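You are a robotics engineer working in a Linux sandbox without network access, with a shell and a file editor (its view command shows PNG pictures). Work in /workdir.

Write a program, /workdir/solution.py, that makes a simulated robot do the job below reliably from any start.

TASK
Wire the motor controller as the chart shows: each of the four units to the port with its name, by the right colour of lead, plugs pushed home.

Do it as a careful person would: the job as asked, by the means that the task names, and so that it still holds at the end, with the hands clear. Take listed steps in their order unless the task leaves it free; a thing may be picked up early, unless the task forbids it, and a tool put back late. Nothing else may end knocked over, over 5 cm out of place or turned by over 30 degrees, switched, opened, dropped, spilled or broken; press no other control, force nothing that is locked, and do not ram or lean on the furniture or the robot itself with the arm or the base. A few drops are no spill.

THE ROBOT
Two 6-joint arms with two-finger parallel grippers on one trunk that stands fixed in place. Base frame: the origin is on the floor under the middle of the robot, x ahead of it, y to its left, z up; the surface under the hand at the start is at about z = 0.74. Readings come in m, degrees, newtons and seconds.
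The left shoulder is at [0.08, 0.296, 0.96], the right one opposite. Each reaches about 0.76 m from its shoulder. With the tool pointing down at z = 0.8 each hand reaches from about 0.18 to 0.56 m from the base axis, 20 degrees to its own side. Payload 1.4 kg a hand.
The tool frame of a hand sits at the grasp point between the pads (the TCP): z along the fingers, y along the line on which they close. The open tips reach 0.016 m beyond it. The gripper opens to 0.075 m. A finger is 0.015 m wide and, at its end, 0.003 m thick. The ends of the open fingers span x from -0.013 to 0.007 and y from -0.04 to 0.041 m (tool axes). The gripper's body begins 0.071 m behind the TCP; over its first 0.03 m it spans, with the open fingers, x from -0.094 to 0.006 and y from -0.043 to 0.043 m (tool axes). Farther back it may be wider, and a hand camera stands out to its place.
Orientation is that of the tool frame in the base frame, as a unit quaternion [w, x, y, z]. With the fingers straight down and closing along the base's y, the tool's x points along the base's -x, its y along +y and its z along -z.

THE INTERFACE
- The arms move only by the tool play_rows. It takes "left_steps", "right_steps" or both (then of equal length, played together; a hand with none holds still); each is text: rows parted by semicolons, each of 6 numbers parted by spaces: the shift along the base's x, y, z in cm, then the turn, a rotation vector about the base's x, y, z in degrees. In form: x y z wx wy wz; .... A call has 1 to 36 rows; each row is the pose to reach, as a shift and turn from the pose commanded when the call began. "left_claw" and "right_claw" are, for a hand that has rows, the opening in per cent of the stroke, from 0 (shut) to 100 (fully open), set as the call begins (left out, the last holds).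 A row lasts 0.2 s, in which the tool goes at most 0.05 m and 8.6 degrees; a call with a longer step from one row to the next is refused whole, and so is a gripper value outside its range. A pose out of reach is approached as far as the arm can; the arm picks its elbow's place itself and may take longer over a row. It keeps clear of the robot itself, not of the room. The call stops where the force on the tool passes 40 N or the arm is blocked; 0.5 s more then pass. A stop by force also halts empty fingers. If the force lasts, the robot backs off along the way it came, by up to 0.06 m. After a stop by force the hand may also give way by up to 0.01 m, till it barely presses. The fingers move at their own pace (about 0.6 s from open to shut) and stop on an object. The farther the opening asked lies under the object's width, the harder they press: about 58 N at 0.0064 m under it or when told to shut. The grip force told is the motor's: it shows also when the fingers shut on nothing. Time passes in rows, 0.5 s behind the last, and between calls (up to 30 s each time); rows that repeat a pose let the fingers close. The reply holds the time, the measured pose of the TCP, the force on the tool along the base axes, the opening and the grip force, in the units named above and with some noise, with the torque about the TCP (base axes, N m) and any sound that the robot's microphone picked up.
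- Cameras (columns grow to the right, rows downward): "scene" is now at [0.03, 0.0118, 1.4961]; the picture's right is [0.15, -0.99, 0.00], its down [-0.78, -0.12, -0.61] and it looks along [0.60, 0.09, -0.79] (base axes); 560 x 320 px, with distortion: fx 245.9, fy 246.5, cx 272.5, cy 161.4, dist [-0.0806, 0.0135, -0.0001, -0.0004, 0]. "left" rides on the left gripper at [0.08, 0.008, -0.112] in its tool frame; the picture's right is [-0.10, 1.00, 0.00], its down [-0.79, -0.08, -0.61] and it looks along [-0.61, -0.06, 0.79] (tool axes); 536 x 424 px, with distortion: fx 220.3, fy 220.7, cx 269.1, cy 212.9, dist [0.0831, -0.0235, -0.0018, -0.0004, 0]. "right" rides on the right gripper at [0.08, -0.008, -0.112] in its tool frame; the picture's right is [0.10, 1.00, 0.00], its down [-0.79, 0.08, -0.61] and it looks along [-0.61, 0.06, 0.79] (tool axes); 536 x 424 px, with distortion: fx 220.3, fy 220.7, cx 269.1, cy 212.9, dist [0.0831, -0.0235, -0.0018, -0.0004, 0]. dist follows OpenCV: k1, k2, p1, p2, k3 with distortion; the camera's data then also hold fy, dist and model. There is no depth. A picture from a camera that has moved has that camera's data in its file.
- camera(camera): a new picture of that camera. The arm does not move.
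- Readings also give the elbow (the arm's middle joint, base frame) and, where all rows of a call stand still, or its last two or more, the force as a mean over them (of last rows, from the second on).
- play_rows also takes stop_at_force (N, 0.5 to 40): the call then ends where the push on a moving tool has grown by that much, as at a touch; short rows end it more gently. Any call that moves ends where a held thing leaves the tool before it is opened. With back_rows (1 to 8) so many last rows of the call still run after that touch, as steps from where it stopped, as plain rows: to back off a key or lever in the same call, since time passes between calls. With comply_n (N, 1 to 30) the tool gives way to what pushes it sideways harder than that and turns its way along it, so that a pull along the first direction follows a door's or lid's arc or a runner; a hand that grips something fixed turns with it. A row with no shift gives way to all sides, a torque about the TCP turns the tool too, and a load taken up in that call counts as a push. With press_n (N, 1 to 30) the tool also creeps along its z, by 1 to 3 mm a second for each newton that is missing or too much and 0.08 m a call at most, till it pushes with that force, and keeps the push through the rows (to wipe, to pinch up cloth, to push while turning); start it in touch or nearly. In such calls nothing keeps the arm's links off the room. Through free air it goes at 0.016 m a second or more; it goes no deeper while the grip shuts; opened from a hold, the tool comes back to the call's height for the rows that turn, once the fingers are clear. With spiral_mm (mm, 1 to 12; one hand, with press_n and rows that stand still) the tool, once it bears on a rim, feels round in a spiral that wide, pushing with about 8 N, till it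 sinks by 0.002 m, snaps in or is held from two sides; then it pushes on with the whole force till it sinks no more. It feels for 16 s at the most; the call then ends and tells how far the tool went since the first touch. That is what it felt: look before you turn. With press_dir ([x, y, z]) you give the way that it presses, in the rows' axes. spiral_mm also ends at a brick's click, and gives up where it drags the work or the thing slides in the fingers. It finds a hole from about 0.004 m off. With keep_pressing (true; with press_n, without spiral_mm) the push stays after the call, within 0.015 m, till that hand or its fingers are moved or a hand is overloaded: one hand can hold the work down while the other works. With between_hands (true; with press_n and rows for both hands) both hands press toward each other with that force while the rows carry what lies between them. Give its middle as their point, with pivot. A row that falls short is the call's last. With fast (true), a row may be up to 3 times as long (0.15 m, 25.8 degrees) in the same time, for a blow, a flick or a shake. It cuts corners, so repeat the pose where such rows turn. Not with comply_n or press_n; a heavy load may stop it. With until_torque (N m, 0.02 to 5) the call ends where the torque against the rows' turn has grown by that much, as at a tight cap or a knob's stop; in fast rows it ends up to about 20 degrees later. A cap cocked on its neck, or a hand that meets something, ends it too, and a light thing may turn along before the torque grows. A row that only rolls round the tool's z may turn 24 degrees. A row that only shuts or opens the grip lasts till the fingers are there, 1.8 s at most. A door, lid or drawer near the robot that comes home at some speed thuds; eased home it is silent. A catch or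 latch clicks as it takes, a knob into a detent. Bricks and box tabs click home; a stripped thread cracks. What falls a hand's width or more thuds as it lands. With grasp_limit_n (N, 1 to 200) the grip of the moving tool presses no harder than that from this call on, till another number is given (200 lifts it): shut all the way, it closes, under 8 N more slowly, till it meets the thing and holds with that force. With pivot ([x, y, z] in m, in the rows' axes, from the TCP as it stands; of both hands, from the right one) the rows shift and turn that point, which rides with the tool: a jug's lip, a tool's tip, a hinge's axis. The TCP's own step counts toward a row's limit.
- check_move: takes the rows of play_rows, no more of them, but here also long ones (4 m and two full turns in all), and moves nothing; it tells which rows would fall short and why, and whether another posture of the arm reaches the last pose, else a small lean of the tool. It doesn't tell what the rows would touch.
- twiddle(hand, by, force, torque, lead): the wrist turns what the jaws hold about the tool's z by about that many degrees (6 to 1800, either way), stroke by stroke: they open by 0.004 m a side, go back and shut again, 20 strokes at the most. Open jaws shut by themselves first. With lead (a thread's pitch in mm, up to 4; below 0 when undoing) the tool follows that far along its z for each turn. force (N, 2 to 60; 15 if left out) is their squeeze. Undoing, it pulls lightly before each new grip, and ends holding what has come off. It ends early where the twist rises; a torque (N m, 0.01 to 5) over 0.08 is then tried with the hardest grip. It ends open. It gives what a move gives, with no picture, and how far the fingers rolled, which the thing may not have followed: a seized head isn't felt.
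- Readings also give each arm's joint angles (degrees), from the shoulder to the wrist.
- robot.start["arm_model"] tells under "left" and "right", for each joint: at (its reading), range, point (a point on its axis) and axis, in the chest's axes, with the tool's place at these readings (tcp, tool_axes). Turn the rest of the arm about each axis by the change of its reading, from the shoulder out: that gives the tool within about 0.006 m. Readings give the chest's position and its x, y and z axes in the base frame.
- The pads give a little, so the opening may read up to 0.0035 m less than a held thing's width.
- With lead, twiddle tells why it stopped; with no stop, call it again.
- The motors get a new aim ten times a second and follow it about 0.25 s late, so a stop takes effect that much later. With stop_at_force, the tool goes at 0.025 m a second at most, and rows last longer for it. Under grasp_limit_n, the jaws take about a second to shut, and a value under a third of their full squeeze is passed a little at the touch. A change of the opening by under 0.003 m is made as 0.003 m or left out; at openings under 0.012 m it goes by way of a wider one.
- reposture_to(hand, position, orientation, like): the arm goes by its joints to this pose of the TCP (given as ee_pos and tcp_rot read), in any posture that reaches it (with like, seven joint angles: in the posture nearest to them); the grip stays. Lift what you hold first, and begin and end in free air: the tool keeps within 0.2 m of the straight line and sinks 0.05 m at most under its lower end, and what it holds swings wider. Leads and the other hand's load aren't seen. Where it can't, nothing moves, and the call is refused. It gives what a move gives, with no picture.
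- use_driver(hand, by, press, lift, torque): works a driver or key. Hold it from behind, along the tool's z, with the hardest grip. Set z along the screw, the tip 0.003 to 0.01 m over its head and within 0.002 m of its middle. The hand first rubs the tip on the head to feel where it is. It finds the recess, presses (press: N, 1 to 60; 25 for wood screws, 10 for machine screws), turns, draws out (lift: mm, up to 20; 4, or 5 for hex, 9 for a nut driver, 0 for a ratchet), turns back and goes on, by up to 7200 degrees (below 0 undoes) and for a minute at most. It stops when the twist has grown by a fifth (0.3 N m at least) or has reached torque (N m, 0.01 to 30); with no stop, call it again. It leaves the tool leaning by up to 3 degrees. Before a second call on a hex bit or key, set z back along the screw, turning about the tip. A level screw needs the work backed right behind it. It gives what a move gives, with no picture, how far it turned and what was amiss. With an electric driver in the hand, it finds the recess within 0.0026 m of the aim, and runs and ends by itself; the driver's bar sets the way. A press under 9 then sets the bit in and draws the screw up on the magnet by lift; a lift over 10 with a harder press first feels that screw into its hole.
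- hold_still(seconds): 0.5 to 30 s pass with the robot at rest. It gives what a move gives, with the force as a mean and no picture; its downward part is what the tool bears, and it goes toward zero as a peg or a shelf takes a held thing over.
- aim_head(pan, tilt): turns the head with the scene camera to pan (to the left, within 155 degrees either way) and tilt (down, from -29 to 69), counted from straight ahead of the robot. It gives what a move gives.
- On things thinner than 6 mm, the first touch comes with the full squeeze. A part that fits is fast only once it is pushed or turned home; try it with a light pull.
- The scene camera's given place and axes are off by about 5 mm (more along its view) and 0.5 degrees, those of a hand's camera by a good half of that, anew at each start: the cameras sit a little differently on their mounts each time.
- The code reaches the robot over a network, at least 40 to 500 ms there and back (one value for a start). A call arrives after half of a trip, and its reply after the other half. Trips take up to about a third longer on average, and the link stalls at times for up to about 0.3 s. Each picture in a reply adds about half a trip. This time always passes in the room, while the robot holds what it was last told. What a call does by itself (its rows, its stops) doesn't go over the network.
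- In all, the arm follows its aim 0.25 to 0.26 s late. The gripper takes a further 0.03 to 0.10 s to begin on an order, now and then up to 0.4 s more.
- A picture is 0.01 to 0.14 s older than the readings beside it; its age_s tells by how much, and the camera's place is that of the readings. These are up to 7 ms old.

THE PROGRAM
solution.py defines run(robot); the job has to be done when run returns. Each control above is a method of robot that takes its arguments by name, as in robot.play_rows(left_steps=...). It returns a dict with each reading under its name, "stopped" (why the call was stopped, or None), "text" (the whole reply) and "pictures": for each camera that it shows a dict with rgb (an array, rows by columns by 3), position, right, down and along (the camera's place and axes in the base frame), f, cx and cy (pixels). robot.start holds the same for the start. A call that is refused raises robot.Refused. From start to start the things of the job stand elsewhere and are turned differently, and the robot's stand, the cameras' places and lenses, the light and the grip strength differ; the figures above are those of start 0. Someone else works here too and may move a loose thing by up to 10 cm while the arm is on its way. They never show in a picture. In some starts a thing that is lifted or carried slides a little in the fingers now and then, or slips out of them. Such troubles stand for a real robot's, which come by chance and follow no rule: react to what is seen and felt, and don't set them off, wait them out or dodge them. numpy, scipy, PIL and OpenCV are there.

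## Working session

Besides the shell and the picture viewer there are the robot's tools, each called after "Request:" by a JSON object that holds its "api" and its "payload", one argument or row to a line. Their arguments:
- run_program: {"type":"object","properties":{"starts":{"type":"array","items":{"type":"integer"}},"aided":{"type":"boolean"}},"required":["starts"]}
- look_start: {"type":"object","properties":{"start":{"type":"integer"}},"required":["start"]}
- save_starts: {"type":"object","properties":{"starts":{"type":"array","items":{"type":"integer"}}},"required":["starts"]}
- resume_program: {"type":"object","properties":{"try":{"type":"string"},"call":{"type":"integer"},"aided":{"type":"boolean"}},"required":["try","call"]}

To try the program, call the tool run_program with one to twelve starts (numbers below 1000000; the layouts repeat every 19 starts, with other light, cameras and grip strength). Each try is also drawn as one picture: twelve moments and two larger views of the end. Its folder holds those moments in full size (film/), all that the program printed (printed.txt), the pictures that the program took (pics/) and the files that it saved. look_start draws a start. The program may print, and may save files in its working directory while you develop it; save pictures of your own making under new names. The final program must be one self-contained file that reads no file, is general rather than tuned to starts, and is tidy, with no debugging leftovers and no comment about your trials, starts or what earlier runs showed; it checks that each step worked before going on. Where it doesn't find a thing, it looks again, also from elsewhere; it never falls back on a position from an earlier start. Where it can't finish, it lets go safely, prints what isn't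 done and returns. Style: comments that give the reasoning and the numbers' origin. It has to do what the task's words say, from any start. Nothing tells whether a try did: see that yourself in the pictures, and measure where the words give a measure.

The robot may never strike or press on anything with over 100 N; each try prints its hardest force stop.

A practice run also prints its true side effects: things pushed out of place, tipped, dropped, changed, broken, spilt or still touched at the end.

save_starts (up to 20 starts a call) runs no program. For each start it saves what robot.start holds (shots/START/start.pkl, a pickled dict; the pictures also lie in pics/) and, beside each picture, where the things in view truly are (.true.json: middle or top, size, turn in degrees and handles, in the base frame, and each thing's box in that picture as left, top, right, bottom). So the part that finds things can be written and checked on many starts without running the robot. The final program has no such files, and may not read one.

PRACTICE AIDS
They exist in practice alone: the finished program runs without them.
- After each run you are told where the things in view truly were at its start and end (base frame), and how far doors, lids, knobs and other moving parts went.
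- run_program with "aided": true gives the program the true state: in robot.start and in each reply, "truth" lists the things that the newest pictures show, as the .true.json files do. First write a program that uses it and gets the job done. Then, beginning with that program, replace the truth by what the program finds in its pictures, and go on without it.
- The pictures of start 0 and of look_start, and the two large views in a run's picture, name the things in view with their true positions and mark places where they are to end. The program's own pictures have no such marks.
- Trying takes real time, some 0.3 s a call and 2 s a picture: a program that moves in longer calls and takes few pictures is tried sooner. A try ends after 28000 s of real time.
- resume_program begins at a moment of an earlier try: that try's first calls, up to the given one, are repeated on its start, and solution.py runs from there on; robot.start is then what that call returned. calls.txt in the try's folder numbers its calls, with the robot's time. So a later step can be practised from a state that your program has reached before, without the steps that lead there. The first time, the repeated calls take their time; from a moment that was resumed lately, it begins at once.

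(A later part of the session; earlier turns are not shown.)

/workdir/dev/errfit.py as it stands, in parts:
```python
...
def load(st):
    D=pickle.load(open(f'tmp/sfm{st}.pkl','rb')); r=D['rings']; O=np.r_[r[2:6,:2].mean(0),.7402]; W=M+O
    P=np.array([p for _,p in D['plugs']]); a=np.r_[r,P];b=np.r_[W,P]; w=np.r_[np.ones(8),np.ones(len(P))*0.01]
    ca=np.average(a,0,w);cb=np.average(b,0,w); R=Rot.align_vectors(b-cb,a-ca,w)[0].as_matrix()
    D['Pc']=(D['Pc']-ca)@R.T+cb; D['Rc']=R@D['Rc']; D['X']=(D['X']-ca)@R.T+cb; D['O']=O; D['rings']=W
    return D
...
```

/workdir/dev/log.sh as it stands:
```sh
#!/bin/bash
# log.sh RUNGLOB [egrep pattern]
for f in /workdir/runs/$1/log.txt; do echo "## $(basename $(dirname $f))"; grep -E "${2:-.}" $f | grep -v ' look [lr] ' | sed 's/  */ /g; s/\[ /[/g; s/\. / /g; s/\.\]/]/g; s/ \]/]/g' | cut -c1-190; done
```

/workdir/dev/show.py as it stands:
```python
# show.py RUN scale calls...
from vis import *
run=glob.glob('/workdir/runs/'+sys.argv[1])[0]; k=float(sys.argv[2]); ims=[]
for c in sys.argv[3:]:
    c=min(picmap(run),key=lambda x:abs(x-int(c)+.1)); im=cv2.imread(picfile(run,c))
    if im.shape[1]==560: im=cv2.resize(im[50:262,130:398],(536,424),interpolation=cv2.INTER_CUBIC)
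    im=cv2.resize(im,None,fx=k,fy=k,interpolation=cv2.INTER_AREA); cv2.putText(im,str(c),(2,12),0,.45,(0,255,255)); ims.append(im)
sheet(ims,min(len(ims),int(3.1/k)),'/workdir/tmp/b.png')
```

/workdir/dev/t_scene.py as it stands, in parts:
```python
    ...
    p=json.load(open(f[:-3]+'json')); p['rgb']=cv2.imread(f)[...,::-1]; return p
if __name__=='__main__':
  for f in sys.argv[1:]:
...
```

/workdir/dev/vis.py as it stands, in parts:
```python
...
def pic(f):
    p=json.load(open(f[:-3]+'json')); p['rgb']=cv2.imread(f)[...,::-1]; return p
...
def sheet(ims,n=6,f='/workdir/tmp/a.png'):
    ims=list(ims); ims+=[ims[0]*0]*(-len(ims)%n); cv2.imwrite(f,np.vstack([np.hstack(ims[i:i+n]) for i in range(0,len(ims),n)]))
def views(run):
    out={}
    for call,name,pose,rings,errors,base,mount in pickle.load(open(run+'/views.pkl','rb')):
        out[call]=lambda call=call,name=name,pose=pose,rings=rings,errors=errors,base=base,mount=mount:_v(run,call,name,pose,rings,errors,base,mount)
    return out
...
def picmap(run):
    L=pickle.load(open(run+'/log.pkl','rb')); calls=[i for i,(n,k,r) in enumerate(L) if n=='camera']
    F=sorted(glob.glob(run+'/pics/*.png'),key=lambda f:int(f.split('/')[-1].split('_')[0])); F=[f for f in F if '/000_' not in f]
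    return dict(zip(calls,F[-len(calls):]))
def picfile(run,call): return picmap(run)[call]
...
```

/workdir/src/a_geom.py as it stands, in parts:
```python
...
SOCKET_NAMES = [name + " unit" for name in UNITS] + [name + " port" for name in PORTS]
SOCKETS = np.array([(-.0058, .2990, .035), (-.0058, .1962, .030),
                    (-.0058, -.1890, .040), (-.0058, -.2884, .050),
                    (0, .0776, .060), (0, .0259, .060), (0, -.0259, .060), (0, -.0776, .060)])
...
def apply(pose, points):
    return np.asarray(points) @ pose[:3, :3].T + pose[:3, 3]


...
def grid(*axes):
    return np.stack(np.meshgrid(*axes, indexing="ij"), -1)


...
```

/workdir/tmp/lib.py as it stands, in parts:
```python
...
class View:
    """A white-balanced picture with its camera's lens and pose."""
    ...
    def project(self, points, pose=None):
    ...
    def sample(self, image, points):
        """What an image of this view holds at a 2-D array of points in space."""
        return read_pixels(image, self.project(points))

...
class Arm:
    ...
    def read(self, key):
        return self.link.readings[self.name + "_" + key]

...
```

Request:
{"api": "run_program", "payload": {
  "starts": [0,3,4,5,6,7,9,10,11,13,16,18],
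  "aided": true
}}

```text
start 0: the program ran to its end; ended at 728 s after 461 calls; force stops 0; side effects: none; picture: runs/017_start0/film.png
truly, at the start (base frame, m): yellow lead middle [0.403, 0.141, 0.743]; yellow plug middle [0.409, 0.405, 0.747], turned 171.0 degrees; yellow plug middle [0.397, -0.124, 0.747], turned 7.0 degrees; red lead middle [0.354, -0.012, 0.743]; red plug middle [0.3, 0.245, 0.747], turned 30.0 degrees; red plug middle [0.38, -0.275, 0.747], turned 176.0 degrees; blue lead middle [0.332, 0.069, 0.744]; blue plug middle [0.328, 0.33, 0.747], turned 14.0 degrees; blue plug middle [0.355, -0.186, 0.747], turned -161.0 degrees; green lead middle [0.451, -0.026, 0.743]; green plug middle [0.437, 0.238, 0.747], turned 13.0 degrees; green plug middle [0.483, -0.286, 0.747], turned 96.0 degrees
truly, at the end (base frame, m): yellow lead middle [0.603, 0.237, 0.878]; yellow plug middle [0.528, 0.36, 0.791], turned 7.0 degrees; yellow plug middle [0.534, 0.086, 0.816], turned -153.0 degrees; red lead middle [0.575, -0.059, 0.885]; red plug middle [0.533, 0.138, 0.815], turned -18.0 degrees; red plug middle [0.527, -0.23, 0.805], turned 129.0 degrees; blue lead middle [0.507, 0.126, 0.8]; blue plug middle [0.528, 0.257, 0.787], turned 3.0 degrees; blue plug middle [0.533, -0.018, 0.815], turned -144.0 degrees; green lead middle [0.617, -0.066, 0.868]; green plug middle [0.533, 0.034, 0.816], turned -29.0 degrees; green plug middle [0.527, -0.131, 0.796], turned -161.0 degrees
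All eight plugs are home.

start 3: the program ran to its end; ended at 777 s after 517 calls; force stops 0; side effects: none; picture: runs/017_start3/film.png
truly, at the start (base frame, m): yellow lead middle [0.389, -0.062, 0.744]; yellow plug middle [0.465, 0.188, 0.75], turned -13.0 degrees; yellow plug middle [0.364, -0.324, 0.747], turned 169.0 degrees; red lead middle [0.308, 0.052, 0.743]; red plug middle [0.315, 0.317, 0.747], turned 170.0 degrees; red plug middle [0.302, -0.212, 0.747], turned 7.0 degrees; blue lead middle [0.397, -0.048, 0.744]; blue plug middle [0.358, 0.212, 0.747], turned 173.0 degrees; blue plug middle [0.428, -0.309, 0.747], turned 13.0 degrees; green lead middle [0.419, 0.098, 0.743]; green plug middle [0.406, 0.362, 0.747], turned 11.0 degrees; green plug middle [0.431, -0.167, 0.747], turned 11.0 degrees
truly, at the end (base frame, m): yellow lead middle [0.497, 0.149, 0.811]; yellow plug middle [0.527, 0.31, 0.792], turned -174.0 degrees; yellow plug middle [0.533, 0.036, 0.815], turned -150.0 degrees; red lead middle [0.578, -0.108, 0.873]; red plug middle [0.533, 0.088, 0.816], turned -26.0 degrees; red plug middle [0.527, -0.28, 0.806], turned 150.0 degrees; blue lead middle [0.509, 0.071, 0.815]; blue plug middle [0.527, 0.207, 0.786], turned -11.0 degrees; blue plug middle [0.533, -0.068, 0.815], turned -154.0 degrees; green lead middle [0.493, -0.031, 0.81]; green plug middle [0.533, -0.016, 0.817], turned 15.0 degrees; green plug middle [0.527, -0.18, 0.795], turned 14.0 degrees
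All eight plugs are home.

start 4: the program ran to its end; ended at 654 s after 402 calls; force stops 0; side effects: none; picture: runs/017_start4/film.png
truly, at the start (base frame, m): yellow lead middle [0.412, -0.041, 0.747]; yellow plug middle [0.457, 0.198, 0.748], turned 15.0 degrees; yellow plug middle [0.362, -0.281, 0.747], turned -162.0 degrees; red lead middle [0.384, -0.047, 0.743]; red plug middle [0.341, 0.21, 0.747], turned 6.0 degrees; red plug middle [0.43, -0.305, 0.747], turned 14.0 degrees; blue lead middle [0.459, 0.188, 0.743]; blue plug middle [0.456, 0.453, 0.747], turned 9.0 degrees; blue plug middle [0.463, -0.076, 0.747], turned 173.0 degrees; green lead middle [0.417, 0.075, 0.743]; green plug middle [0.397, 0.339, 0.747], turned 15.0 degrees; green plug middle [0.435, -0.189, 0.747], turned 12.0 degrees
truly, at the end (base frame, m): yellow lead middle [0.537, 0.174, 0.836]; yellow plug middle [0.527, 0.36, 0.791], turned -4.0 degrees; yellow plug middle [0.533, 0.086, 0.815], turned 61.0 degrees; red lead middle [0.558, -0.063, 0.884]; red plug middle [0.533, 0.138, 0.815], turned -18.0 degrees; red plug middle [0.527, -0.23, 0.806], turned 106.0 degrees; blue lead middle [0.509, 0.128, 0.806]; blue plug middle [0.527, 0.257, 0.786], turned -6.0 degrees; blue plug middle [0.533, -0.018, 0.815], turned -140.0 degrees; green lead middle [0.509, 0.011, 0.818]; green plug middle [0.533, 0.034, 0.815], turned -26.0 degrees; green plug middle [0.527, -0.13, 0.795], turned 21.0 degrees
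All eight plugs are home.

start 5: the program ran to its end; ended at 638 s after 402 calls; force stops 0; side effects: none; picture: runs/017_start5/film.png
truly, at the start (base frame, m): yellow lead middle [0.387, -0.095, 0.743]; yellow plug middle [0.421, 0.168, 0.747], turned 164.0 degrees; yellow plug middle [0.353, -0.358, 0.747], turned 1.0 degrees; red lead middle [0.305, -0.09, 0.743]; red plug middle [0.338, 0.173, 0.747], turned 1.0 degrees; red plug middle [0.272, -0.353, 0.747], turned 165.0 degrees; blue lead middle [0.378, 0.05, 0.743]; blue plug middle [0.403, 0.313, 0.747], turned 5.0 degrees; blue plug middle [0.308, -0.202, 0.747], turned 145.0 degrees; green lead middle [0.45, 0.106, 0.743]; green plug middle [0.463, 0.371, 0.747], turned 5.0 degrees; green plug middle [0.437, -0.158, 0.747], turned 5.0 degrees
truly, at the end (base frame, m): yellow lead middle [0.522, 0.126, 0.829]; yellow plug middle [0.527, 0.309, 0.79], turned 79.0 degrees; yellow plug middle [0.533, 0.036, 0.815], turned -154.0 degrees; red lead middle [0.579, -0.087, 0.869]; red plug middle [0.533, 0.088, 0.816], turned 47.0 degrees; red plug middle [0.527, -0.28, 0.806], turned 180.0 degrees; blue lead middle [0.494, 0.068, 0.803]; blue plug middle [0.527, 0.206, 0.786], turned -8.0 degrees; blue plug middle [0.533, -0.068, 0.816], turned -156.0 degrees; green lead middle [0.495, -0.015, 0.794]; green plug middle [0.533, -0.016, 0.817], turned -35.0 degrees; green plug middle [0.476, -0.208, 0.747], turned -170.0 degrees
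Not plugged in: WHEEL unit

start 6: the program ran to its end; ended at 605 s after 374 calls; force stops 0; side effects: none; picture: runs/017_start6/film.png
truly, at the start (base frame, m): yellow lead middle [0.42, -0.125, 0.743]; yellow plug middle [0.472, 0.134, 0.747], turned 143.0 degrees; yellow plug middle [0.368, -0.385, 0.747], turned -3.0 degrees; red lead middle [0.346, -0.048, 0.743]; red plug middle [0.329, 0.216, 0.747], turned 176.0 degrees; red plug middle [0.368, -0.312, 0.747], turned 12.0 degrees; blue lead middle [0.356, 0.118, 0.744]; blue plug middle [0.343, 0.381, 0.747], turned 9.0 degrees; blue plug middle [0.322, -0.139, 0.747], turned -22.0 degrees; green lead middle [0.428, 0.089, 0.743]; green plug middle [0.436, 0.354, 0.747], turned 6.0 degrees; green plug middle [0.423, -0.175, 0.747], turned 179.0 degrees
truly, at the end (base frame, m): yellow lead middle [0.514, 0.153, 0.819]; yellow plug middle [0.528, 0.31, 0.791], turned -90.0 degrees; yellow plug middle [0.533, 0.036, 0.815], turned -154.0 degrees; red lead middle [0.578, -0.106, 0.885]; red plug middle [0.533, 0.088, 0.815], turned -25.0 degrees; red plug middle [0.527, -0.28, 0.806], turned 173.0 degrees; blue lead middle [0.489, 0.071, 0.825]; blue plug middle [0.527, 0.207, 0.786], turned -12.0 degrees; blue plug middle [0.533, -0.068, 0.815], turned 113.0 degrees; green lead middle [0.55, -0.034, 0.839]; green plug middle [0.533, -0.016, 0.815], turned -31.0 degrees; green plug middle [0.527, -0.18, 0.795], turned 112.0 degrees
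All eight plugs are home.

start 7: the program ran to its end; ended at 782 s after 487 calls; force stops 0; side effects: none; picture: runs/017_start7/film.png
truly, at the start (base frame, m): yellow lead middle [0.396, -0.068, 0.744]; yellow plug middle [0.447, 0.19, 0.747], turned -15.0 degrees; yellow plug middle [0.376, -0.331, 0.747], turned 170.0 degrees; red lead middle [0.287, 0.035, 0.743]; red plug middle [0.29, 0.299, 0.747], turned 36.0 degrees; red plug middle [0.286, -0.23, 0.747], turned 168.0 degrees; blue lead middle [0.388, 0.097, 0.744]; blue plug middle [0.398, 0.354, 0.747], turned -177.0 degrees; blue plug middle [0.269, -0.121, 0.747], turned -51.0 degrees; green lead middle [0.426, -0.009, 0.743]; green plug middle [0.423, 0.255, 0.747], turned 9.0 degrees; green plug middle [0.429, -0.274, 0.747], turned 9.0 degrees
truly, at the end (base frame, m): yellow lead middle [0.466, 0.016, 0.781]; yellow plug middle [0.481, 0.175, 0.748], turned -5.0 degrees; yellow plug middle [0.533, 0.036, 0.815], turned -151.0 degrees; red lead middle [0.579, -0.109, 0.871]; red plug middle [0.533, 0.088, 0.815], turned -24.0 degrees; red plug middle [0.527, -0.28, 0.805], turned 152.0 degrees; blue lead middle [0.446, 0.018, 0.779]; blue plug middle [0.527, 0.206, 0.787], turned -13.0 degrees; blue plug middle [0.42, -0.186, 0.752], turned -83.0 degrees; green lead middle [0.482, -0.064, 0.797]; green plug middle [0.533, -0.016, 0.817], turned -35.0 degrees; green plug middle [0.527, -0.18, 0.795], turned 115.0 degrees
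Not plugged in: LAMP unit, KEYS port

start 9: the program ran to its end; ended at 564 s after 341 calls; force stops 0; side effects: none; picture: runs/017_start9/film.png
truly, at the start (base frame, m): yellow lead middle [0.413, -0.116, 0.743]; yellow plug middle [0.396, 0.148, 0.747], turned 176.0 degrees; yellow plug middle [0.431, -0.381, 0.747], turned 12.0 degrees; red lead middle [0.348, -0.086, 0.743]; red plug middle [0.324, 0.178, 0.747], turned 179.0 degrees; red plug middle [0.363, -0.35, 0.747], turned 11.0 degrees; blue lead middle [0.358, 0.056, 0.743]; blue plug middle [0.334, 0.32, 0.747], turned 13.0 degrees; blue plug middle [0.382, -0.208, 0.747], turned 177.0 degrees; green lead middle [0.459, 0.142, 0.743]; green plug middle [0.45, 0.406, 0.747], turned 10.0 degrees; green plug middle [0.469, -0.123, 0.747], turned 10.0 degrees
truly, at the end (base frame, m): yellow lead middle [0.528, 0.124, 0.836]; yellow plug middle [0.527, 0.31, 0.791], turned 63.0 degrees; yellow plug middle [0.533, 0.036, 0.815], turned -151.0 degrees; red lead middle [0.58, -0.108, 0.876]; red plug middle [0.533, 0.088, 0.816], turned -24.0 degrees; red plug middle [0.527, -0.28, 0.806], turned 150.0 degrees; blue lead middle [0.492, 0.064, 0.804]; blue plug middle [0.527, 0.207, 0.786], turned 20.0 degrees; blue plug middle [0.533, -0.068, 0.815], turned -153.0 degrees; green lead middle [0.504, 0.039, 0.803]; green plug middle [0.533, -0.016, 0.815], turned -32.0 degrees; green plug middle [0.483, -0.112, 0.747], turned -163.0 degrees
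Not plugged in: WHEEL unit

start 10: the program ran to its end; ended at 551 s after 354 calls; force stops 0; side effects: none; picture: runs/017_start10/film.png
truly, at the start (base frame, m): yellow lead middle [0.428, -0.15, 0.743]; yellow plug middle [0.496, 0.095, 0.747], turned -50.0 degrees; yellow plug middle [0.425, -0.413, 0.747], turned 173.0 degrees; red lead middle [0.343, -0.172, 0.743]; red plug middle [0.321, 0.092, 0.747], turned 20.0 degrees; red plug middle [0.369, -0.436, 0.747], turned 176.0 degrees; blue lead middle [0.401, 0.078, 0.743]; blue plug middle [0.437, 0.34, 0.747], turned 36.0 degrees; blue plug middle [0.379, -0.185, 0.747], turned 41.0 degrees; green lead middle [0.424, -0.03, 0.746]; green plug middle [0.373, 0.215, 0.747], turned 23.0 degrees; green plug middle [0.321, -0.24, 0.748], turned 119.0 degrees
truly, at the end (base frame, m): yellow lead middle [0.506, 0.083, 0.803]; yellow plug middle [0.527, 0.259, 0.79], turned -83.0 degrees; yellow plug middle [0.533, -0.014, 0.816], turned -154.0 degrees; red lead middle [0.527, -0.13, 0.854]; red plug middle [0.533, 0.038, 0.816], turned 110.0 degrees; red plug middle [0.527, -0.33, 0.807], turned 177.0 degrees; blue lead middle [0.604, 0.024, 0.858]; blue plug middle [0.526, 0.157, 0.789], turned -12.0 degrees; blue plug middle [0.533, -0.118, 0.815], turned 169.0 degrees; green lead middle [0.501, -0.088, 0.813]; green plug middle [0.533, -0.066, 0.816], turned 54.0 degrees; green plug middle [0.527, -0.23, 0.797], turned -78.0 degrees
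All eight plugs are home.

start 11: the program ran to its end; ended at 756 s after 408 calls; force stops 0; side effects: none; picture: runs/017_start11/film.png
truly, at the start (base frame, m): yellow lead middle [0.392, -0.048, 0.744]; yellow plug middle [0.382, 0.21, 0.747], turned -10.0 degrees; yellow plug middle [0.424, -0.309, 0.747], turned 176.0 degrees; red lead middle [0.327, -0.052, 0.743]; red plug middle [0.276, 0.208, 0.747], turned -179.0 degrees; red plug middle [0.378, -0.311, 0.747], turned 19.0 degrees; blue lead middle [0.4, 0.109, 0.744]; blue plug middle [0.454, 0.353, 0.747], turned 17.0 degrees; blue plug middle [0.361, -0.131, 0.747], turned -163.0 degrees; green lead middle [0.376, 0.03, 0.744]; green plug middle [0.409, 0.291, 0.747], turned 168.0 degrees; green plug middle [0.384, -0.231, 0.747], turned 10.0 degrees
truly, at the end (base frame, m): yellow lead middle [0.534, 0.134, 0.83]; yellow plug middle [0.528, 0.31, 0.791], turned -114.0 degrees; yellow plug middle [0.533, 0.036, 0.816], turned -150.0 degrees; red lead middle [0.58, -0.106, 0.878]; red plug middle [0.533, 0.088, 0.816], turned -21.0 degrees; red plug middle [0.527, -0.28, 0.806], turned 157.0 degrees; blue lead middle [0.502, 0.055, 0.816]; blue plug middle [0.527, 0.207, 0.786], turned -14.0 degrees; blue plug middle [0.533, -0.068, 0.815], turned -161.0 degrees; green lead middle [0.486, -0.057, 0.799]; green plug middle [0.533, -0.016, 0.815], turned -32.0 degrees; green plug middle [0.527, -0.18, 0.795], turned -163.0 degrees
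All eight plugs are home.

start 13: the program ran to its end; ended at 618 s after 381 calls; force stops 0; side effects: none; picture: runs/017_start13/film.png
truly, at the start (base frame, m): yellow lead middle [0.409, 0.153, 0.743]; yellow plug middle [0.402, 0.415, 0.747], turned 5.0 degrees; yellow plug middle [0.395, -0.107, 0.747], turned 176.0 degrees; red lead middle [0.318, 0.041, 0.743]; red plug middle [0.334, 0.306, 0.747], turned 168.0 degrees; red plug middle [0.303, -0.223, 0.747], turned 5.0 degrees; blue lead middle [0.417, -0.028, 0.744]; blue plug middle [0.369, 0.232, 0.747], turned -180.0 degrees; blue plug middle [0.46, -0.288, 0.747], turned 17.0 degrees; green lead middle [0.447, 0.12, 0.744]; green plug middle [0.433, 0.384, 0.747], turned 9.0 degrees; green plug middle [0.48, -0.141, 0.753], turned -90.0 degrees
truly, at the end (base frame, m): yellow lead middle [0.489, 0.214, 0.793]; yellow plug middle [0.527, 0.36, 0.792], turned 8.0 degrees; yellow plug middle [0.533, 0.086, 0.815], turned -150.0 degrees; red lead middle [0.569, -0.059, 0.892]; red plug middle [0.533, 0.138, 0.816], turned -19.0 degrees; red plug middle [0.527, -0.23, 0.805], turned 159.0 degrees; blue lead middle [0.509, 0.101, 0.819]; blue plug middle [0.527, 0.257, 0.785], turned -94.0 degrees; blue plug middle [0.533, -0.018, 0.815], turned -146.0 degrees; green lead middle [0.506, 0.013, 0.806]; green plug middle [0.48, -0.163, 0.747], turned -159.0 degrees
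Not plugged in: WHEEL unit

start 16: the program ran to its end; ended at 579 s after 346 calls; force stops 0; side effects: none; picture: runs/017_start16/film.png
truly, at the start (base frame, m): yellow lead middle [0.403, -0.094, 0.744]; yellow plug middle [0.493, 0.147, 0.747], turned 137.0 degrees; yellow plug middle [0.37, -0.355, 0.747], turned 3.0 degrees; red lead middle [0.328, 0.109, 0.744]; red plug middle [0.321, 0.374, 0.747], turned 8.0 degrees; red plug middle [0.372, -0.15, 0.747], turned -168.0 degrees; blue lead middle [0.335, -0.041, 0.743]; blue plug middle [0.376, 0.221, 0.747], turned 0.0 degrees; blue plug middle [0.295, -0.303, 0.747], turned 161.0 degrees; green lead middle [0.413, 0.064, 0.743]; green plug middle [0.409, 0.329, 0.747], turned 9.0 degrees; green plug middle [0.416, -0.2, 0.747], turned 9.0 degrees
truly, at the end (base frame, m): yellow lead middle [0.496, -0.011, 0.799]; yellow plug middle [0.494, 0.145, 0.747], turned -30.0 degrees; yellow plug middle [0.533, 0.036, 0.816], turned -152.0 degrees; red lead middle [0.51, -0.084, 0.83]; red plug middle [0.533, 0.088, 0.816], turned -24.0 degrees; red plug middle [0.527, -0.28, 0.805], turned -176.0 degrees; blue lead middle [0.484, 0.049, 0.831]; blue plug middle [0.528, 0.207, 0.786], turned 170.0 degrees; blue plug middle [0.533, -0.068, 0.815], turned -153.0 degrees; green lead middle [0.497, -0.062, 0.812]; green plug middle [0.533, -0.016, 0.815], turned -31.0 degrees; green plug middle [0.527, -0.18, 0.796], turned 47.0 degrees
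Not plugged in: LAMP unit

start 18: the program ran to its end; ended at 521 s after 368 calls; force stops 0; side effects: none; picture: runs/017_start18/film.png
truly, at the start (base frame, m): yellow lead middle [0.431, -0.086, 0.743]; yellow plug middle [0.479, 0.174, 0.747], turned 138.0 degrees; yellow plug middle [0.383, -0.347, 0.747], turned -2.0 degrees; red lead middle [0.35, -0.063, 0.743]; red plug middle [0.382, 0.199, 0.747], turned 165.0 degrees; red plug middle [0.319, -0.326, 0.747], turned 1.0 degrees; blue lead middle [0.33, 0.022, 0.743]; blue plug middle [0.361, 0.285, 0.747], turned 2.0 degrees; blue plug middle [0.3, -0.241, 0.747], turned 165.0 degrees; green lead middle [0.426, 0.163, 0.743]; green plug middle [0.41, 0.427, 0.747], turned 11.0 degrees; green plug middle [0.442, -0.101, 0.747], turned -168.0 degrees
truly, at the end (base frame, m): yellow lead middle [0.491, 0.035, 0.799]; yellow plug middle [0.491, 0.194, 0.748], turned -29.0 degrees; yellow plug middle [0.533, 0.085, 0.816], turned -157.0 degrees; red lead middle [0.58, -0.036, 0.873]; red plug middle [0.533, 0.138, 0.816], turned 41.0 degrees; red plug middle [0.527, -0.23, 0.806], turned -171.0 degrees; blue lead middle [0.501, 0.119, 0.802]; blue plug middle [0.527, 0.257, 0.785], turned -6.0 degrees; blue plug middle [0.531, -0.019, 0.818], turned -149.0 degrees; green lead middle [0.556, 0.0, 0.833]; green plug middle [0.533, 0.034, 0.815], turned -28.0 degrees; green plug middle [0.528, -0.13, 0.796], turned -63.0 degrees
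Not plugged in: LAMP unit
```

```bash
cd /workdir && cat > dev/tr.py <<'E'
# tr.py GLOB : one line per run; per turn: colour+socket, taps, push step, troubles
import sys,glob,re
short={'no room':'ROOM','no loose':'UNSEEN','no longer':'GONE','has moved':'MOVED','fingers closed':'WIDTH','not where':'FIT','not find its':'NOHOLE','not snap':'NOSNAP','left the':'SLIP','leaves':'SLIP','not stay':'STAY','reach':'REACH','force':'FORCE','blocked':'BLOCKED','clear spot':'SPOT'}
for f in sorted(glob.glob('/workdir/runs/'+sys.argv[1]+'/log.txt'),key=lambda f:int(f.split('start')[1].split('/')[0].split('_')[0])):
    T=[]
    for l in open(f):
        w=l.split()
        if len(w)<2: continue
        if w[1]=='==': T.append([w[0],w[2][0]+w[4][0]+':'])
        elif not T: continue
        elif w[1]=='tap': T[-1][1]+='t'
        elif w[1]=='PUSH': T[-1][1]+=w[2]
        elif w[1] in('lay','drag'): T[-1][1]+=w[1][0].upper()
        elif w[1]=='TROUBLE': T[-1][1]+='!'+next((v for k,v in short.items() if k in l),l[12:90].strip())+'@'+w[0]
        elif w[1]=='!' and w[-1] not in('snap','None'): T[-1][1]+='<'+w[-1]+'>'
        elif 'Traceback' in l: T[-1][1]+=' CRASH'
        elif w[1]=='real': T.append(['',w[3]+'s'])
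    out=[]
    for c,t in T:
        if out and out[-1][0].split('@')[0]==t.split('@')[0]: out[-1][1]+=1
        else: out.append([t,1])
    print(f.split('/')[-2][9:],' '.join(t+('x%d'%n if n>1 else '') for t,n in out))
E
python dev/tr.py '017*'
```

```text
0 gp:t0 gu:!WIDTH@104 gu:Lx2 gu:tttt2 yp:t2 yu:ttt0 bp:tt3 bu:tt1 rp:ttt0 ru:t0 1060s
3 gp:tttttt!BLOCKED@128L gp:t3 gu:t0 yp:t1 yu:L yu:!MOVED@280 yu:L yu:!MOVED@310 bp:tt0 bu:tt0 rp:t1 ru:ttt1 yu:t1 1424s
4 gp:t2 gu:t0 yp:ttt2 yu:t0 bu:t1 bp:L bp:t2 rp:tt0 ru:tt1 1089s
5 gp:L gp:tt1 gu:!WIDTH@137 gu:!ROOM@144x3 yp:t1 yu:tt1 bp:tt0 bu:t2 ru:tt0 rp:t1 gu:!ROOM@390x2 930s
6 gp:t1 gu:t1 yp:tt1 yu:L yu:ttt6 bu:t0 bp:t1 rp:t1 ru:t0 983s
7 gp:L gp:t2 gu:t3 yp:t1 yu:!ROOM@189x4 bu:t0 bp:ttttttt!NOHOLE@305L bp:!WIDTH@325 bp:L bp:!FIT@360L rp:t0 ru:t1 yu:!ROOM@438 yu:!GONE@442 bp:!FIT@457L bp:L 1544s
9 gp:t1 gu:!ROOM@100x4 yp:t0 yu:t0 bp:tt1 bu:t0 rp:t1 ru:t0 gu:!ROOM@333x2 831s
10 gp:t0 gu:L gu:t0 yp:t0 yu:t1 bu:t2 bp:t2 ru:t0 rp:t1 1021s
11 gp:t2 gu:t2 yp:t1 yu:t0 bu:L bu:tt1 bp:L bp:t1 rp:tt2 ru:tt2 1155s
13 gp:t1 gu:!GONE@105 gu:!ROOM@112 gu:!GONE@123x2 yp:t1 yu:t0 bp:t1 bu:!FIT@255L bu:t3 rp:t0 ru:t2 gu:!GONE@369x2 956s
16 gp:t1 gu:t0 yp:t6 yu:!ROOM@169x4 bp:ttt0 bu:!ROOM@224x4 rp:t1 ru:tt1 yu:!ROOM@307x2 bu:t1 1057s
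18 gp:t1 gu:L gu:tt1 yp:ttt1 yu:!ROOM@201x4 bp:t6 bu:tt1 ru:tt0 rp:t1 yu:!ROOM@364x2 860s
```

```bash
cd /workdir/dev && cat > t_seat.py <<'E'
from vis import *
for run in sorted(glob.glob('/workdir/runs/'+sys.argv[1])):
    L=pickle.load(open(run+'/log.pkl','rb')); lines=[l.split() for l in open(run+'/log.txt')]; B=pickle.load(open(run+'/views.pkl','rb'))[0][5]
    for w in lines:
        if len(w)>1 and w[1]=='==': col=w[2]; k=SOCKET_NAMES.index(w[3]+' '+w[4])
        if len(w)>1 and w[1]=='PUSH':
            c=int(w[0]); seq=[]
            for i in range(c,len(L)):
                for t in L[i][2].get('truth',[]):
                    if t['name']==col+' plug' and norm((apply(B,t['centre'])-SOCKETS[k])[:2])<.025 and L[i][0]=='camera':
                        e=(round((t['foot_top_z'][0]-.74-SOCKETS[k,2])*1000),round((t['centre'][2]-.74-SOCKETS[k,2])*1000),t['tilt'])
                        if not seq or seq[-1]!=e: seq.append(e)
            if max(e[1] for e in seq)>16 or seq[-1][2]>3: print(run[-7:],c,col,k,'push',w[2],seq[:3],seq[-1])
E
python t_seat.py '017*'; python show.py 017_start5 .6 144; cp ../tmp/b.png ../tmp/b0.png; python - <<'E'
from vis import *
ims=[]
for r,c in (('5',144),('7',189),('9',100),('13',101),('16',169),('16',224),('18',201),('0',100),('7',320)):
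    run='/workdir/runs/017_start'+r; pm=picmap(run); c=max(k for k in pm if k<=c and 'scene' in pm[k]); v=View(pic(pm[c])); B=pickle.load(open(run+'/views.pkl','rb'))[0][5]; v.pose=B@v.pose
    pl=grid(np.arange(.1,-.26,-.0015),np.arange(.4,-.4,-.0015),.007)[:,:,0]; im=v.sample(v.rgb,pl).clip(0,255).astype(np.uint8)[...,::-1].copy(); cv2.putText(im,'%s:%d'%(r,c),(2,232),0,.5,(0,0,0)); ims.append(im)
sheet(ims,3,'/workdir/tmp/b.png')
E
```

```text
_start0 365 blue 1 push 1 [(-8, 17, 2)] (-8, 17, 2)
start10 136 green 2 push 0 [(-8, 17, 1), (-8, 17, 0)] (-8, 17, 0)
start10 242 blue 1 push 2 [(-7, 18, 4), (-7, 18, 3), (-7, 19, 3)] (-7, 19, 3)
start10 309 red 3 push 0 [(-8, 17, 1)] (-8, 17, 1)
start13 90 green 6 push 1 [(-8, 17, 1)] (-8, 17, 1)
start13 201 yellow 0 push 0 [(-8, 17, 1), (-8, 17, 0)] (-8, 17, 0)
start18 238 blue 7 push 6 [(-7, 18, 5)] (-7, 18, 5)
_start3 173 green 6 push 3 [(-8, 17, 0), (-8, 17, 1), (-9, 16, 3)] (-9, 17, 2)
_start3 508 yellow 0 push 1 [(-8, 17, 1)] (-8, 17, 1)
_start5 118 green 6 push 1 [(-8, 17, 1)] (-8, 17, 1)
_start7 106 green 6 push 2 [(-8, 17, 2), (-8, 17, 1), (-8, 17, 0)] (-8, 17, 0)
_start7 222 blue 1 push 0 [(-8, 17, 1), (-8, 17, 0), (-8, 17, 1)] (-9, 17, 2)
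```

View /workdir/tmp/b.png

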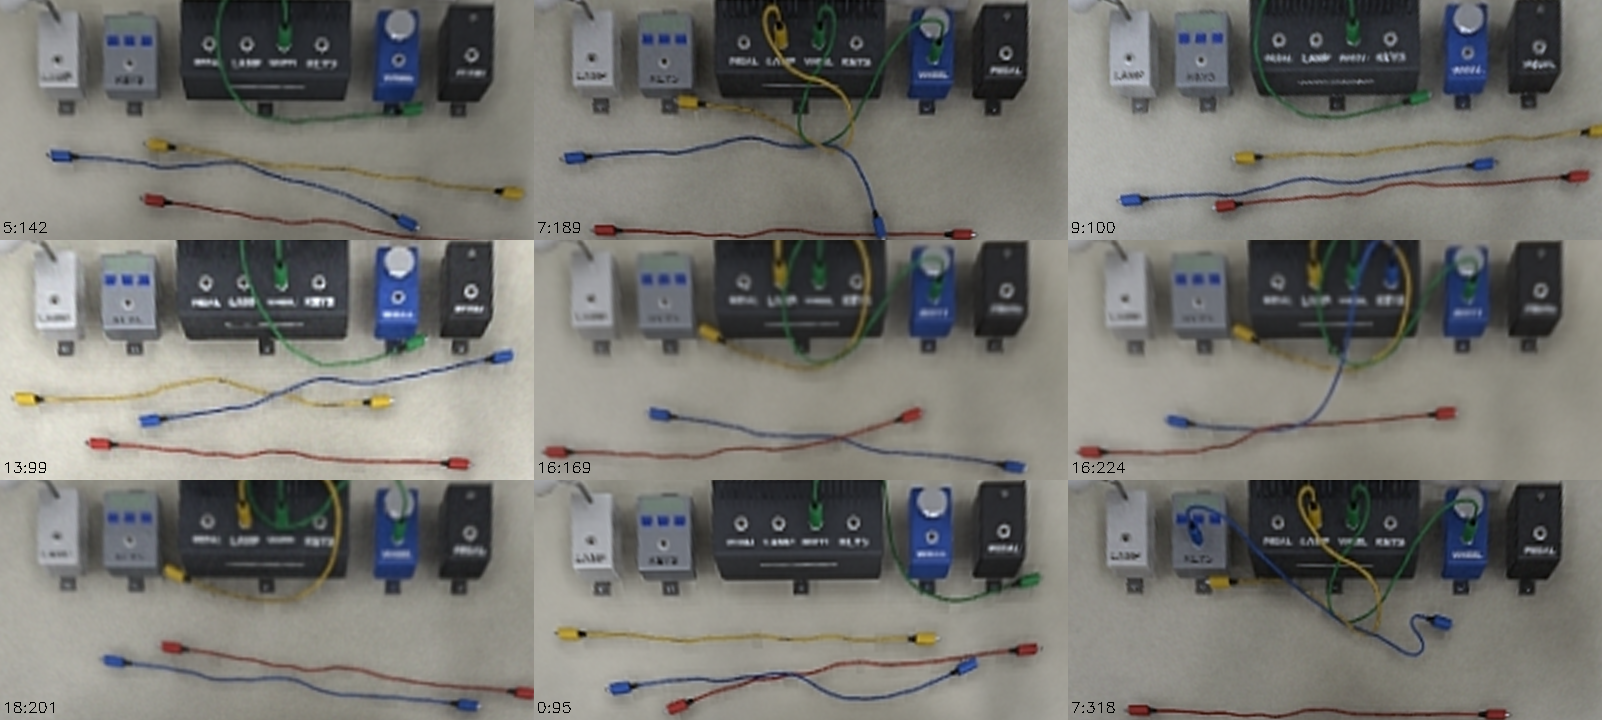

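```bash
cd /workdir && rng(){ dev/log.sh $1 | awk -v a=$2 -v b=$3 '$1>=a && $1<=b || /^##/' | grep -v survey| cut -c1-125; }; rng 017_start0 96 104; rng 017_start5 129 137; rng 017_start3 262 310; rng 017_start7 335 360; rng 017_start13 100 112;  rng 017_start13 245 255; cd dev; cat > multi.py <<'E'
# multi.py PREFIX scale start:call ... : full pictures from several runs
from vis import *
k=float(sys.argv[2]); ims=[]
for a in sys.argv[3:]:
    r,c=a.split(':'); run=glob.glob('/workdir/runs/%s*_start%s'%(sys.argv[1],r))[0]
    c=max(x for x in picmap(run) if x<=int(c)); im=cv2.imread(picfile(run,c))
    if im.shape[1]==560: im=cv2.resize(im[50:262,130:398],(536,424),interpolation=cv2.INTER_CUBIC)
    im=cv2.resize(im[:300],None,fx=k,fy=k,interpolation=cv2.INTER_AREA); cv2.putText(im,'%s:%d'%(r,c),(2,12),0,.45,(0,255,255)); ims.append(im)
sheet(ims,min(len(ims),int(3.1/k)),'/workdir/tmp/b.png')
E
python multi.py 017 .75 0:104 5:137 3:280 3:310 7:359 7:360 13:105 13:254
```

```text
## 017_start0
97 see [-49.2 -338.5 7] az -77 el 0.0 [0.95]
102 grasp right move [-49.8 -335.6 21.5] az -77 el -90.0 near [0.1 -0.1 0] 0.9 0.9
103 down [0.9 0.8 2.4] [0 -0 -0.1] [-5.9, 0.7, 1.9]
104 TROUBLE the fingers closed to 0 mm, not on the plug
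## 017_start5
129 see [-61.4 -217.7 7] az -86 el -0.1 [0.86]
131 see [-61.5 -217 7] az -87 el 0.0 [0.89]
135 grasp right move [-67.7 -220.4 21.3] az 3 el -66.0 near [-0 -0.4 0] 0.8 0.87
136 down [-1.4 -1.1 1.1] [-0.2 -0 -0.7] [-4.4, -1.5, 1.6]
137 TROUBLE the fingers closed to 0 mm, not on the plug
## 017_start3
262 down [0.5 0.7 1.7] [0.2 0.1 0.4] [0.1, 0.5, 1.7]
263 held 0.0133 [-2.4 0 16.3] az 180 el 0.2
263 lay [-115 175 8] az 75 el 0.0 0.015
272 == yellow LAMP unit
275 see [-109.5 179.8 7.1] az 101 el -0.1 [0.9]
280 grasp left ready [-109.4 173.9 15.2] az 91 el -58.0 near [-6.2 0.5 0] 0.4 0.81
280 TROUBLE the yellow plug has moved
286 == yellow LAMP unit
288 see [-115.9 179.9 7] az 101 el 0.0 [0.74]
292 grasp left move [-116.5 182.8 21.5] az -79 el -90.0 near [0.2 0 -0] -0.3 0.7
293 down [0.9 -0.8 2.4] [-0 -0.1 0.4] [0.3, 0.3, 1.9]
294 held 0.0127 [-2.1 0 16.9] az 0 el -0.1
294 lay [-115 175 8] az 75 el 0.0 0.015
303 == yellow LAMP unit
306 see [-111.8 179.2 7.1] az 100 el -0.1 [0.87]
310 grasp left ready [-112.1 173.1 17.2] az 87 el -57.1 near [-5.5 2.1 0] 0.7 0.79
310 TROUBLE the yellow plug has moved
## 017_start7
336 grasp right move [-113 -177.3 21.6] az 69 el -90.0 near [0 0.5 0] -0.3 0.56
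337 down [0.2 -0.7 0.1] [0.1 0.1 0.1] [-0.7, -1.2, 1.7]
338 held 0.014 [-3.7 0 14.6] az 0 el -0.0
338 lay [-115 -175 8] az -75 el 0.0 0.015
349 == blue KEYS port
351 see [-114.5 -181.8 7] az -86 el 0.0 [0.95]
357 grasp right ready [-114.9 -175.9 15.2] az -86 el -58.0 near [0.5 -2.6 0] 2.9 1.0
358 down [-1.2 0.4 0.2] [0 -0 -0.6] [0.7, 1.6, 1.3]
359 held 0.0131 [0.9 0 10.6] az 0 el 32.1
360 fit [0 -0.8 -0] [0.4 -0] [0.26] TRUE [-4 -23 -0] tilt 91
360 TROUBLE the blue plug is not where the fingers took it
## 017_start13
101 see [-38.8 -222.4 7] az -146 el 0.0 [0.38]
105 TROUBLE the green plug is no longer there
110 == green WHEEL unit
112 see [-38.6 -230.6 7] az 166 el 0.0 [0.41]
112 TROUBLE no room to take the green plug
## 017_start13
245 == blue KEYS unit
248 see [-89.6 189.6 7.1] az 98 el -0.1 [0.69]
252 grasp left ready [-91.2 183.7 17.4] az 75 el -57.1 near [-2.6 4 0] -0.7 0.5
253 down [0.4 -0.8 1.1] [-0.1 -0.4 0.2] [-0.9, -1.7, 2.2]
254 held 0.0144 [-0.7 0 12.7] az 0 el 30.5
255 fit [-0 0.2 -4.2] [-0 -0] [0.21] TRUE [-9 15 1] tilt 92
255 TROUBLE the blue plug is not where the fingers took it
```

View /workdir/tmp/b.png

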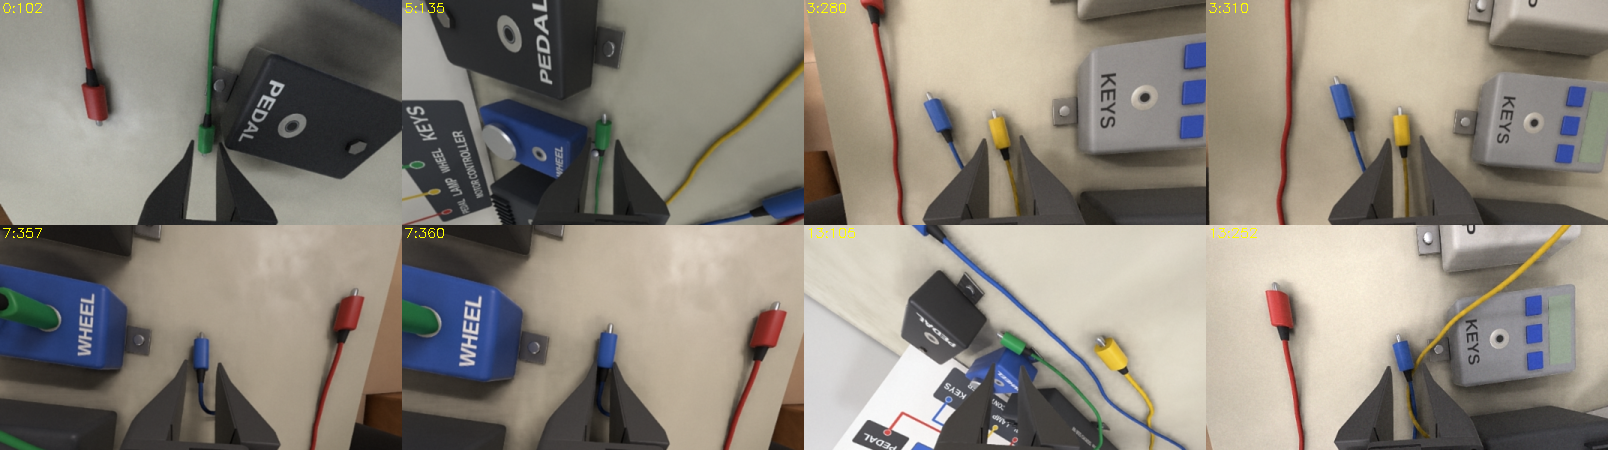

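```bash
cd /workdir/dev && cat > t_tap.py <<'E'
from vis import *
import re
num=lambda s:[float(x) for x in re.findall(r'-?\d+\.?\d*',s)]
def taps(pat):
    out=[]
    for run in sorted(glob.glob('/workdir/runs/'+pat)):
        V=views(run); lines=open(run+'/log.txt').read().splitlines(); lines=[l for l in lines if ' look ' not in l and '   !' not in l]
        for i,l in enumerate(lines):
            w=l.split()
            if len(w)<2: continue
            if w[1]=='==': col=w[2]; k=SOCKET_NAMES.index(w[3]+' '+w[4]); n=0
            if w[1]=='ring': own=num(lines[i+1])[1:]; obs=num(lines[i+2])[1:]; hover=int(w[0])-1
            if w[1]=='tap':
                c=int(w[0]); a=max(x for x in V if x<c-1); nx=lines[i+1].split()
                out.append(dict(run=run,V=V,col=col,k=k,n=n,hover=hover,above=a,tap=c-1,v=num(l)[1:],own=own,obs=obs,tilt=num(lines[i-1])[-1],push=int(nx[2]) if nx[1]=='PUSH' else None)); n+=1
    return out
if __name__=='__main__':
    T=taps('017*'); ims=[]
    sel=[]
    for k in (0,1,2,3,4,7):
        A=[t for t in T if t['k']==k]; sel+=[t for t in A if t['push'] is not None][1:6:4]+[t for t in A if t['push'] is None][:4:2]
    for t in sel:
        pair=[]
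        for c in (t['above'],t['tap']):
            v=t['V'][c](); u=np.array([269,166.]); kk=5; M=np.array([[kk,0,100-kk*u[0]],[0,kk,85-kk*u[1]]])
            im=cv2.warpAffine(v.rgb,M,(200,150),flags=cv2.INTER_CUBIC).clip(0,255).astype(np.uint8)[...,::-1].copy()
            cv2.drawMarker(im,tuple(np.int32(M@np.r_[v.project(SOCKETS[t['k']])[0],1])),(255,255,0),0,6); pair.append(im)
        im=np.vstack(pair); cv2.putText(im,'%s %.1f %.1f'%(t['push'],t['v'][7],t['v'][8]),(2,162),0,.45,(0,0,255)); ims.append(im)
    sheet(ims,8)
E
python t_tap.py
```

```text
(no output)
```

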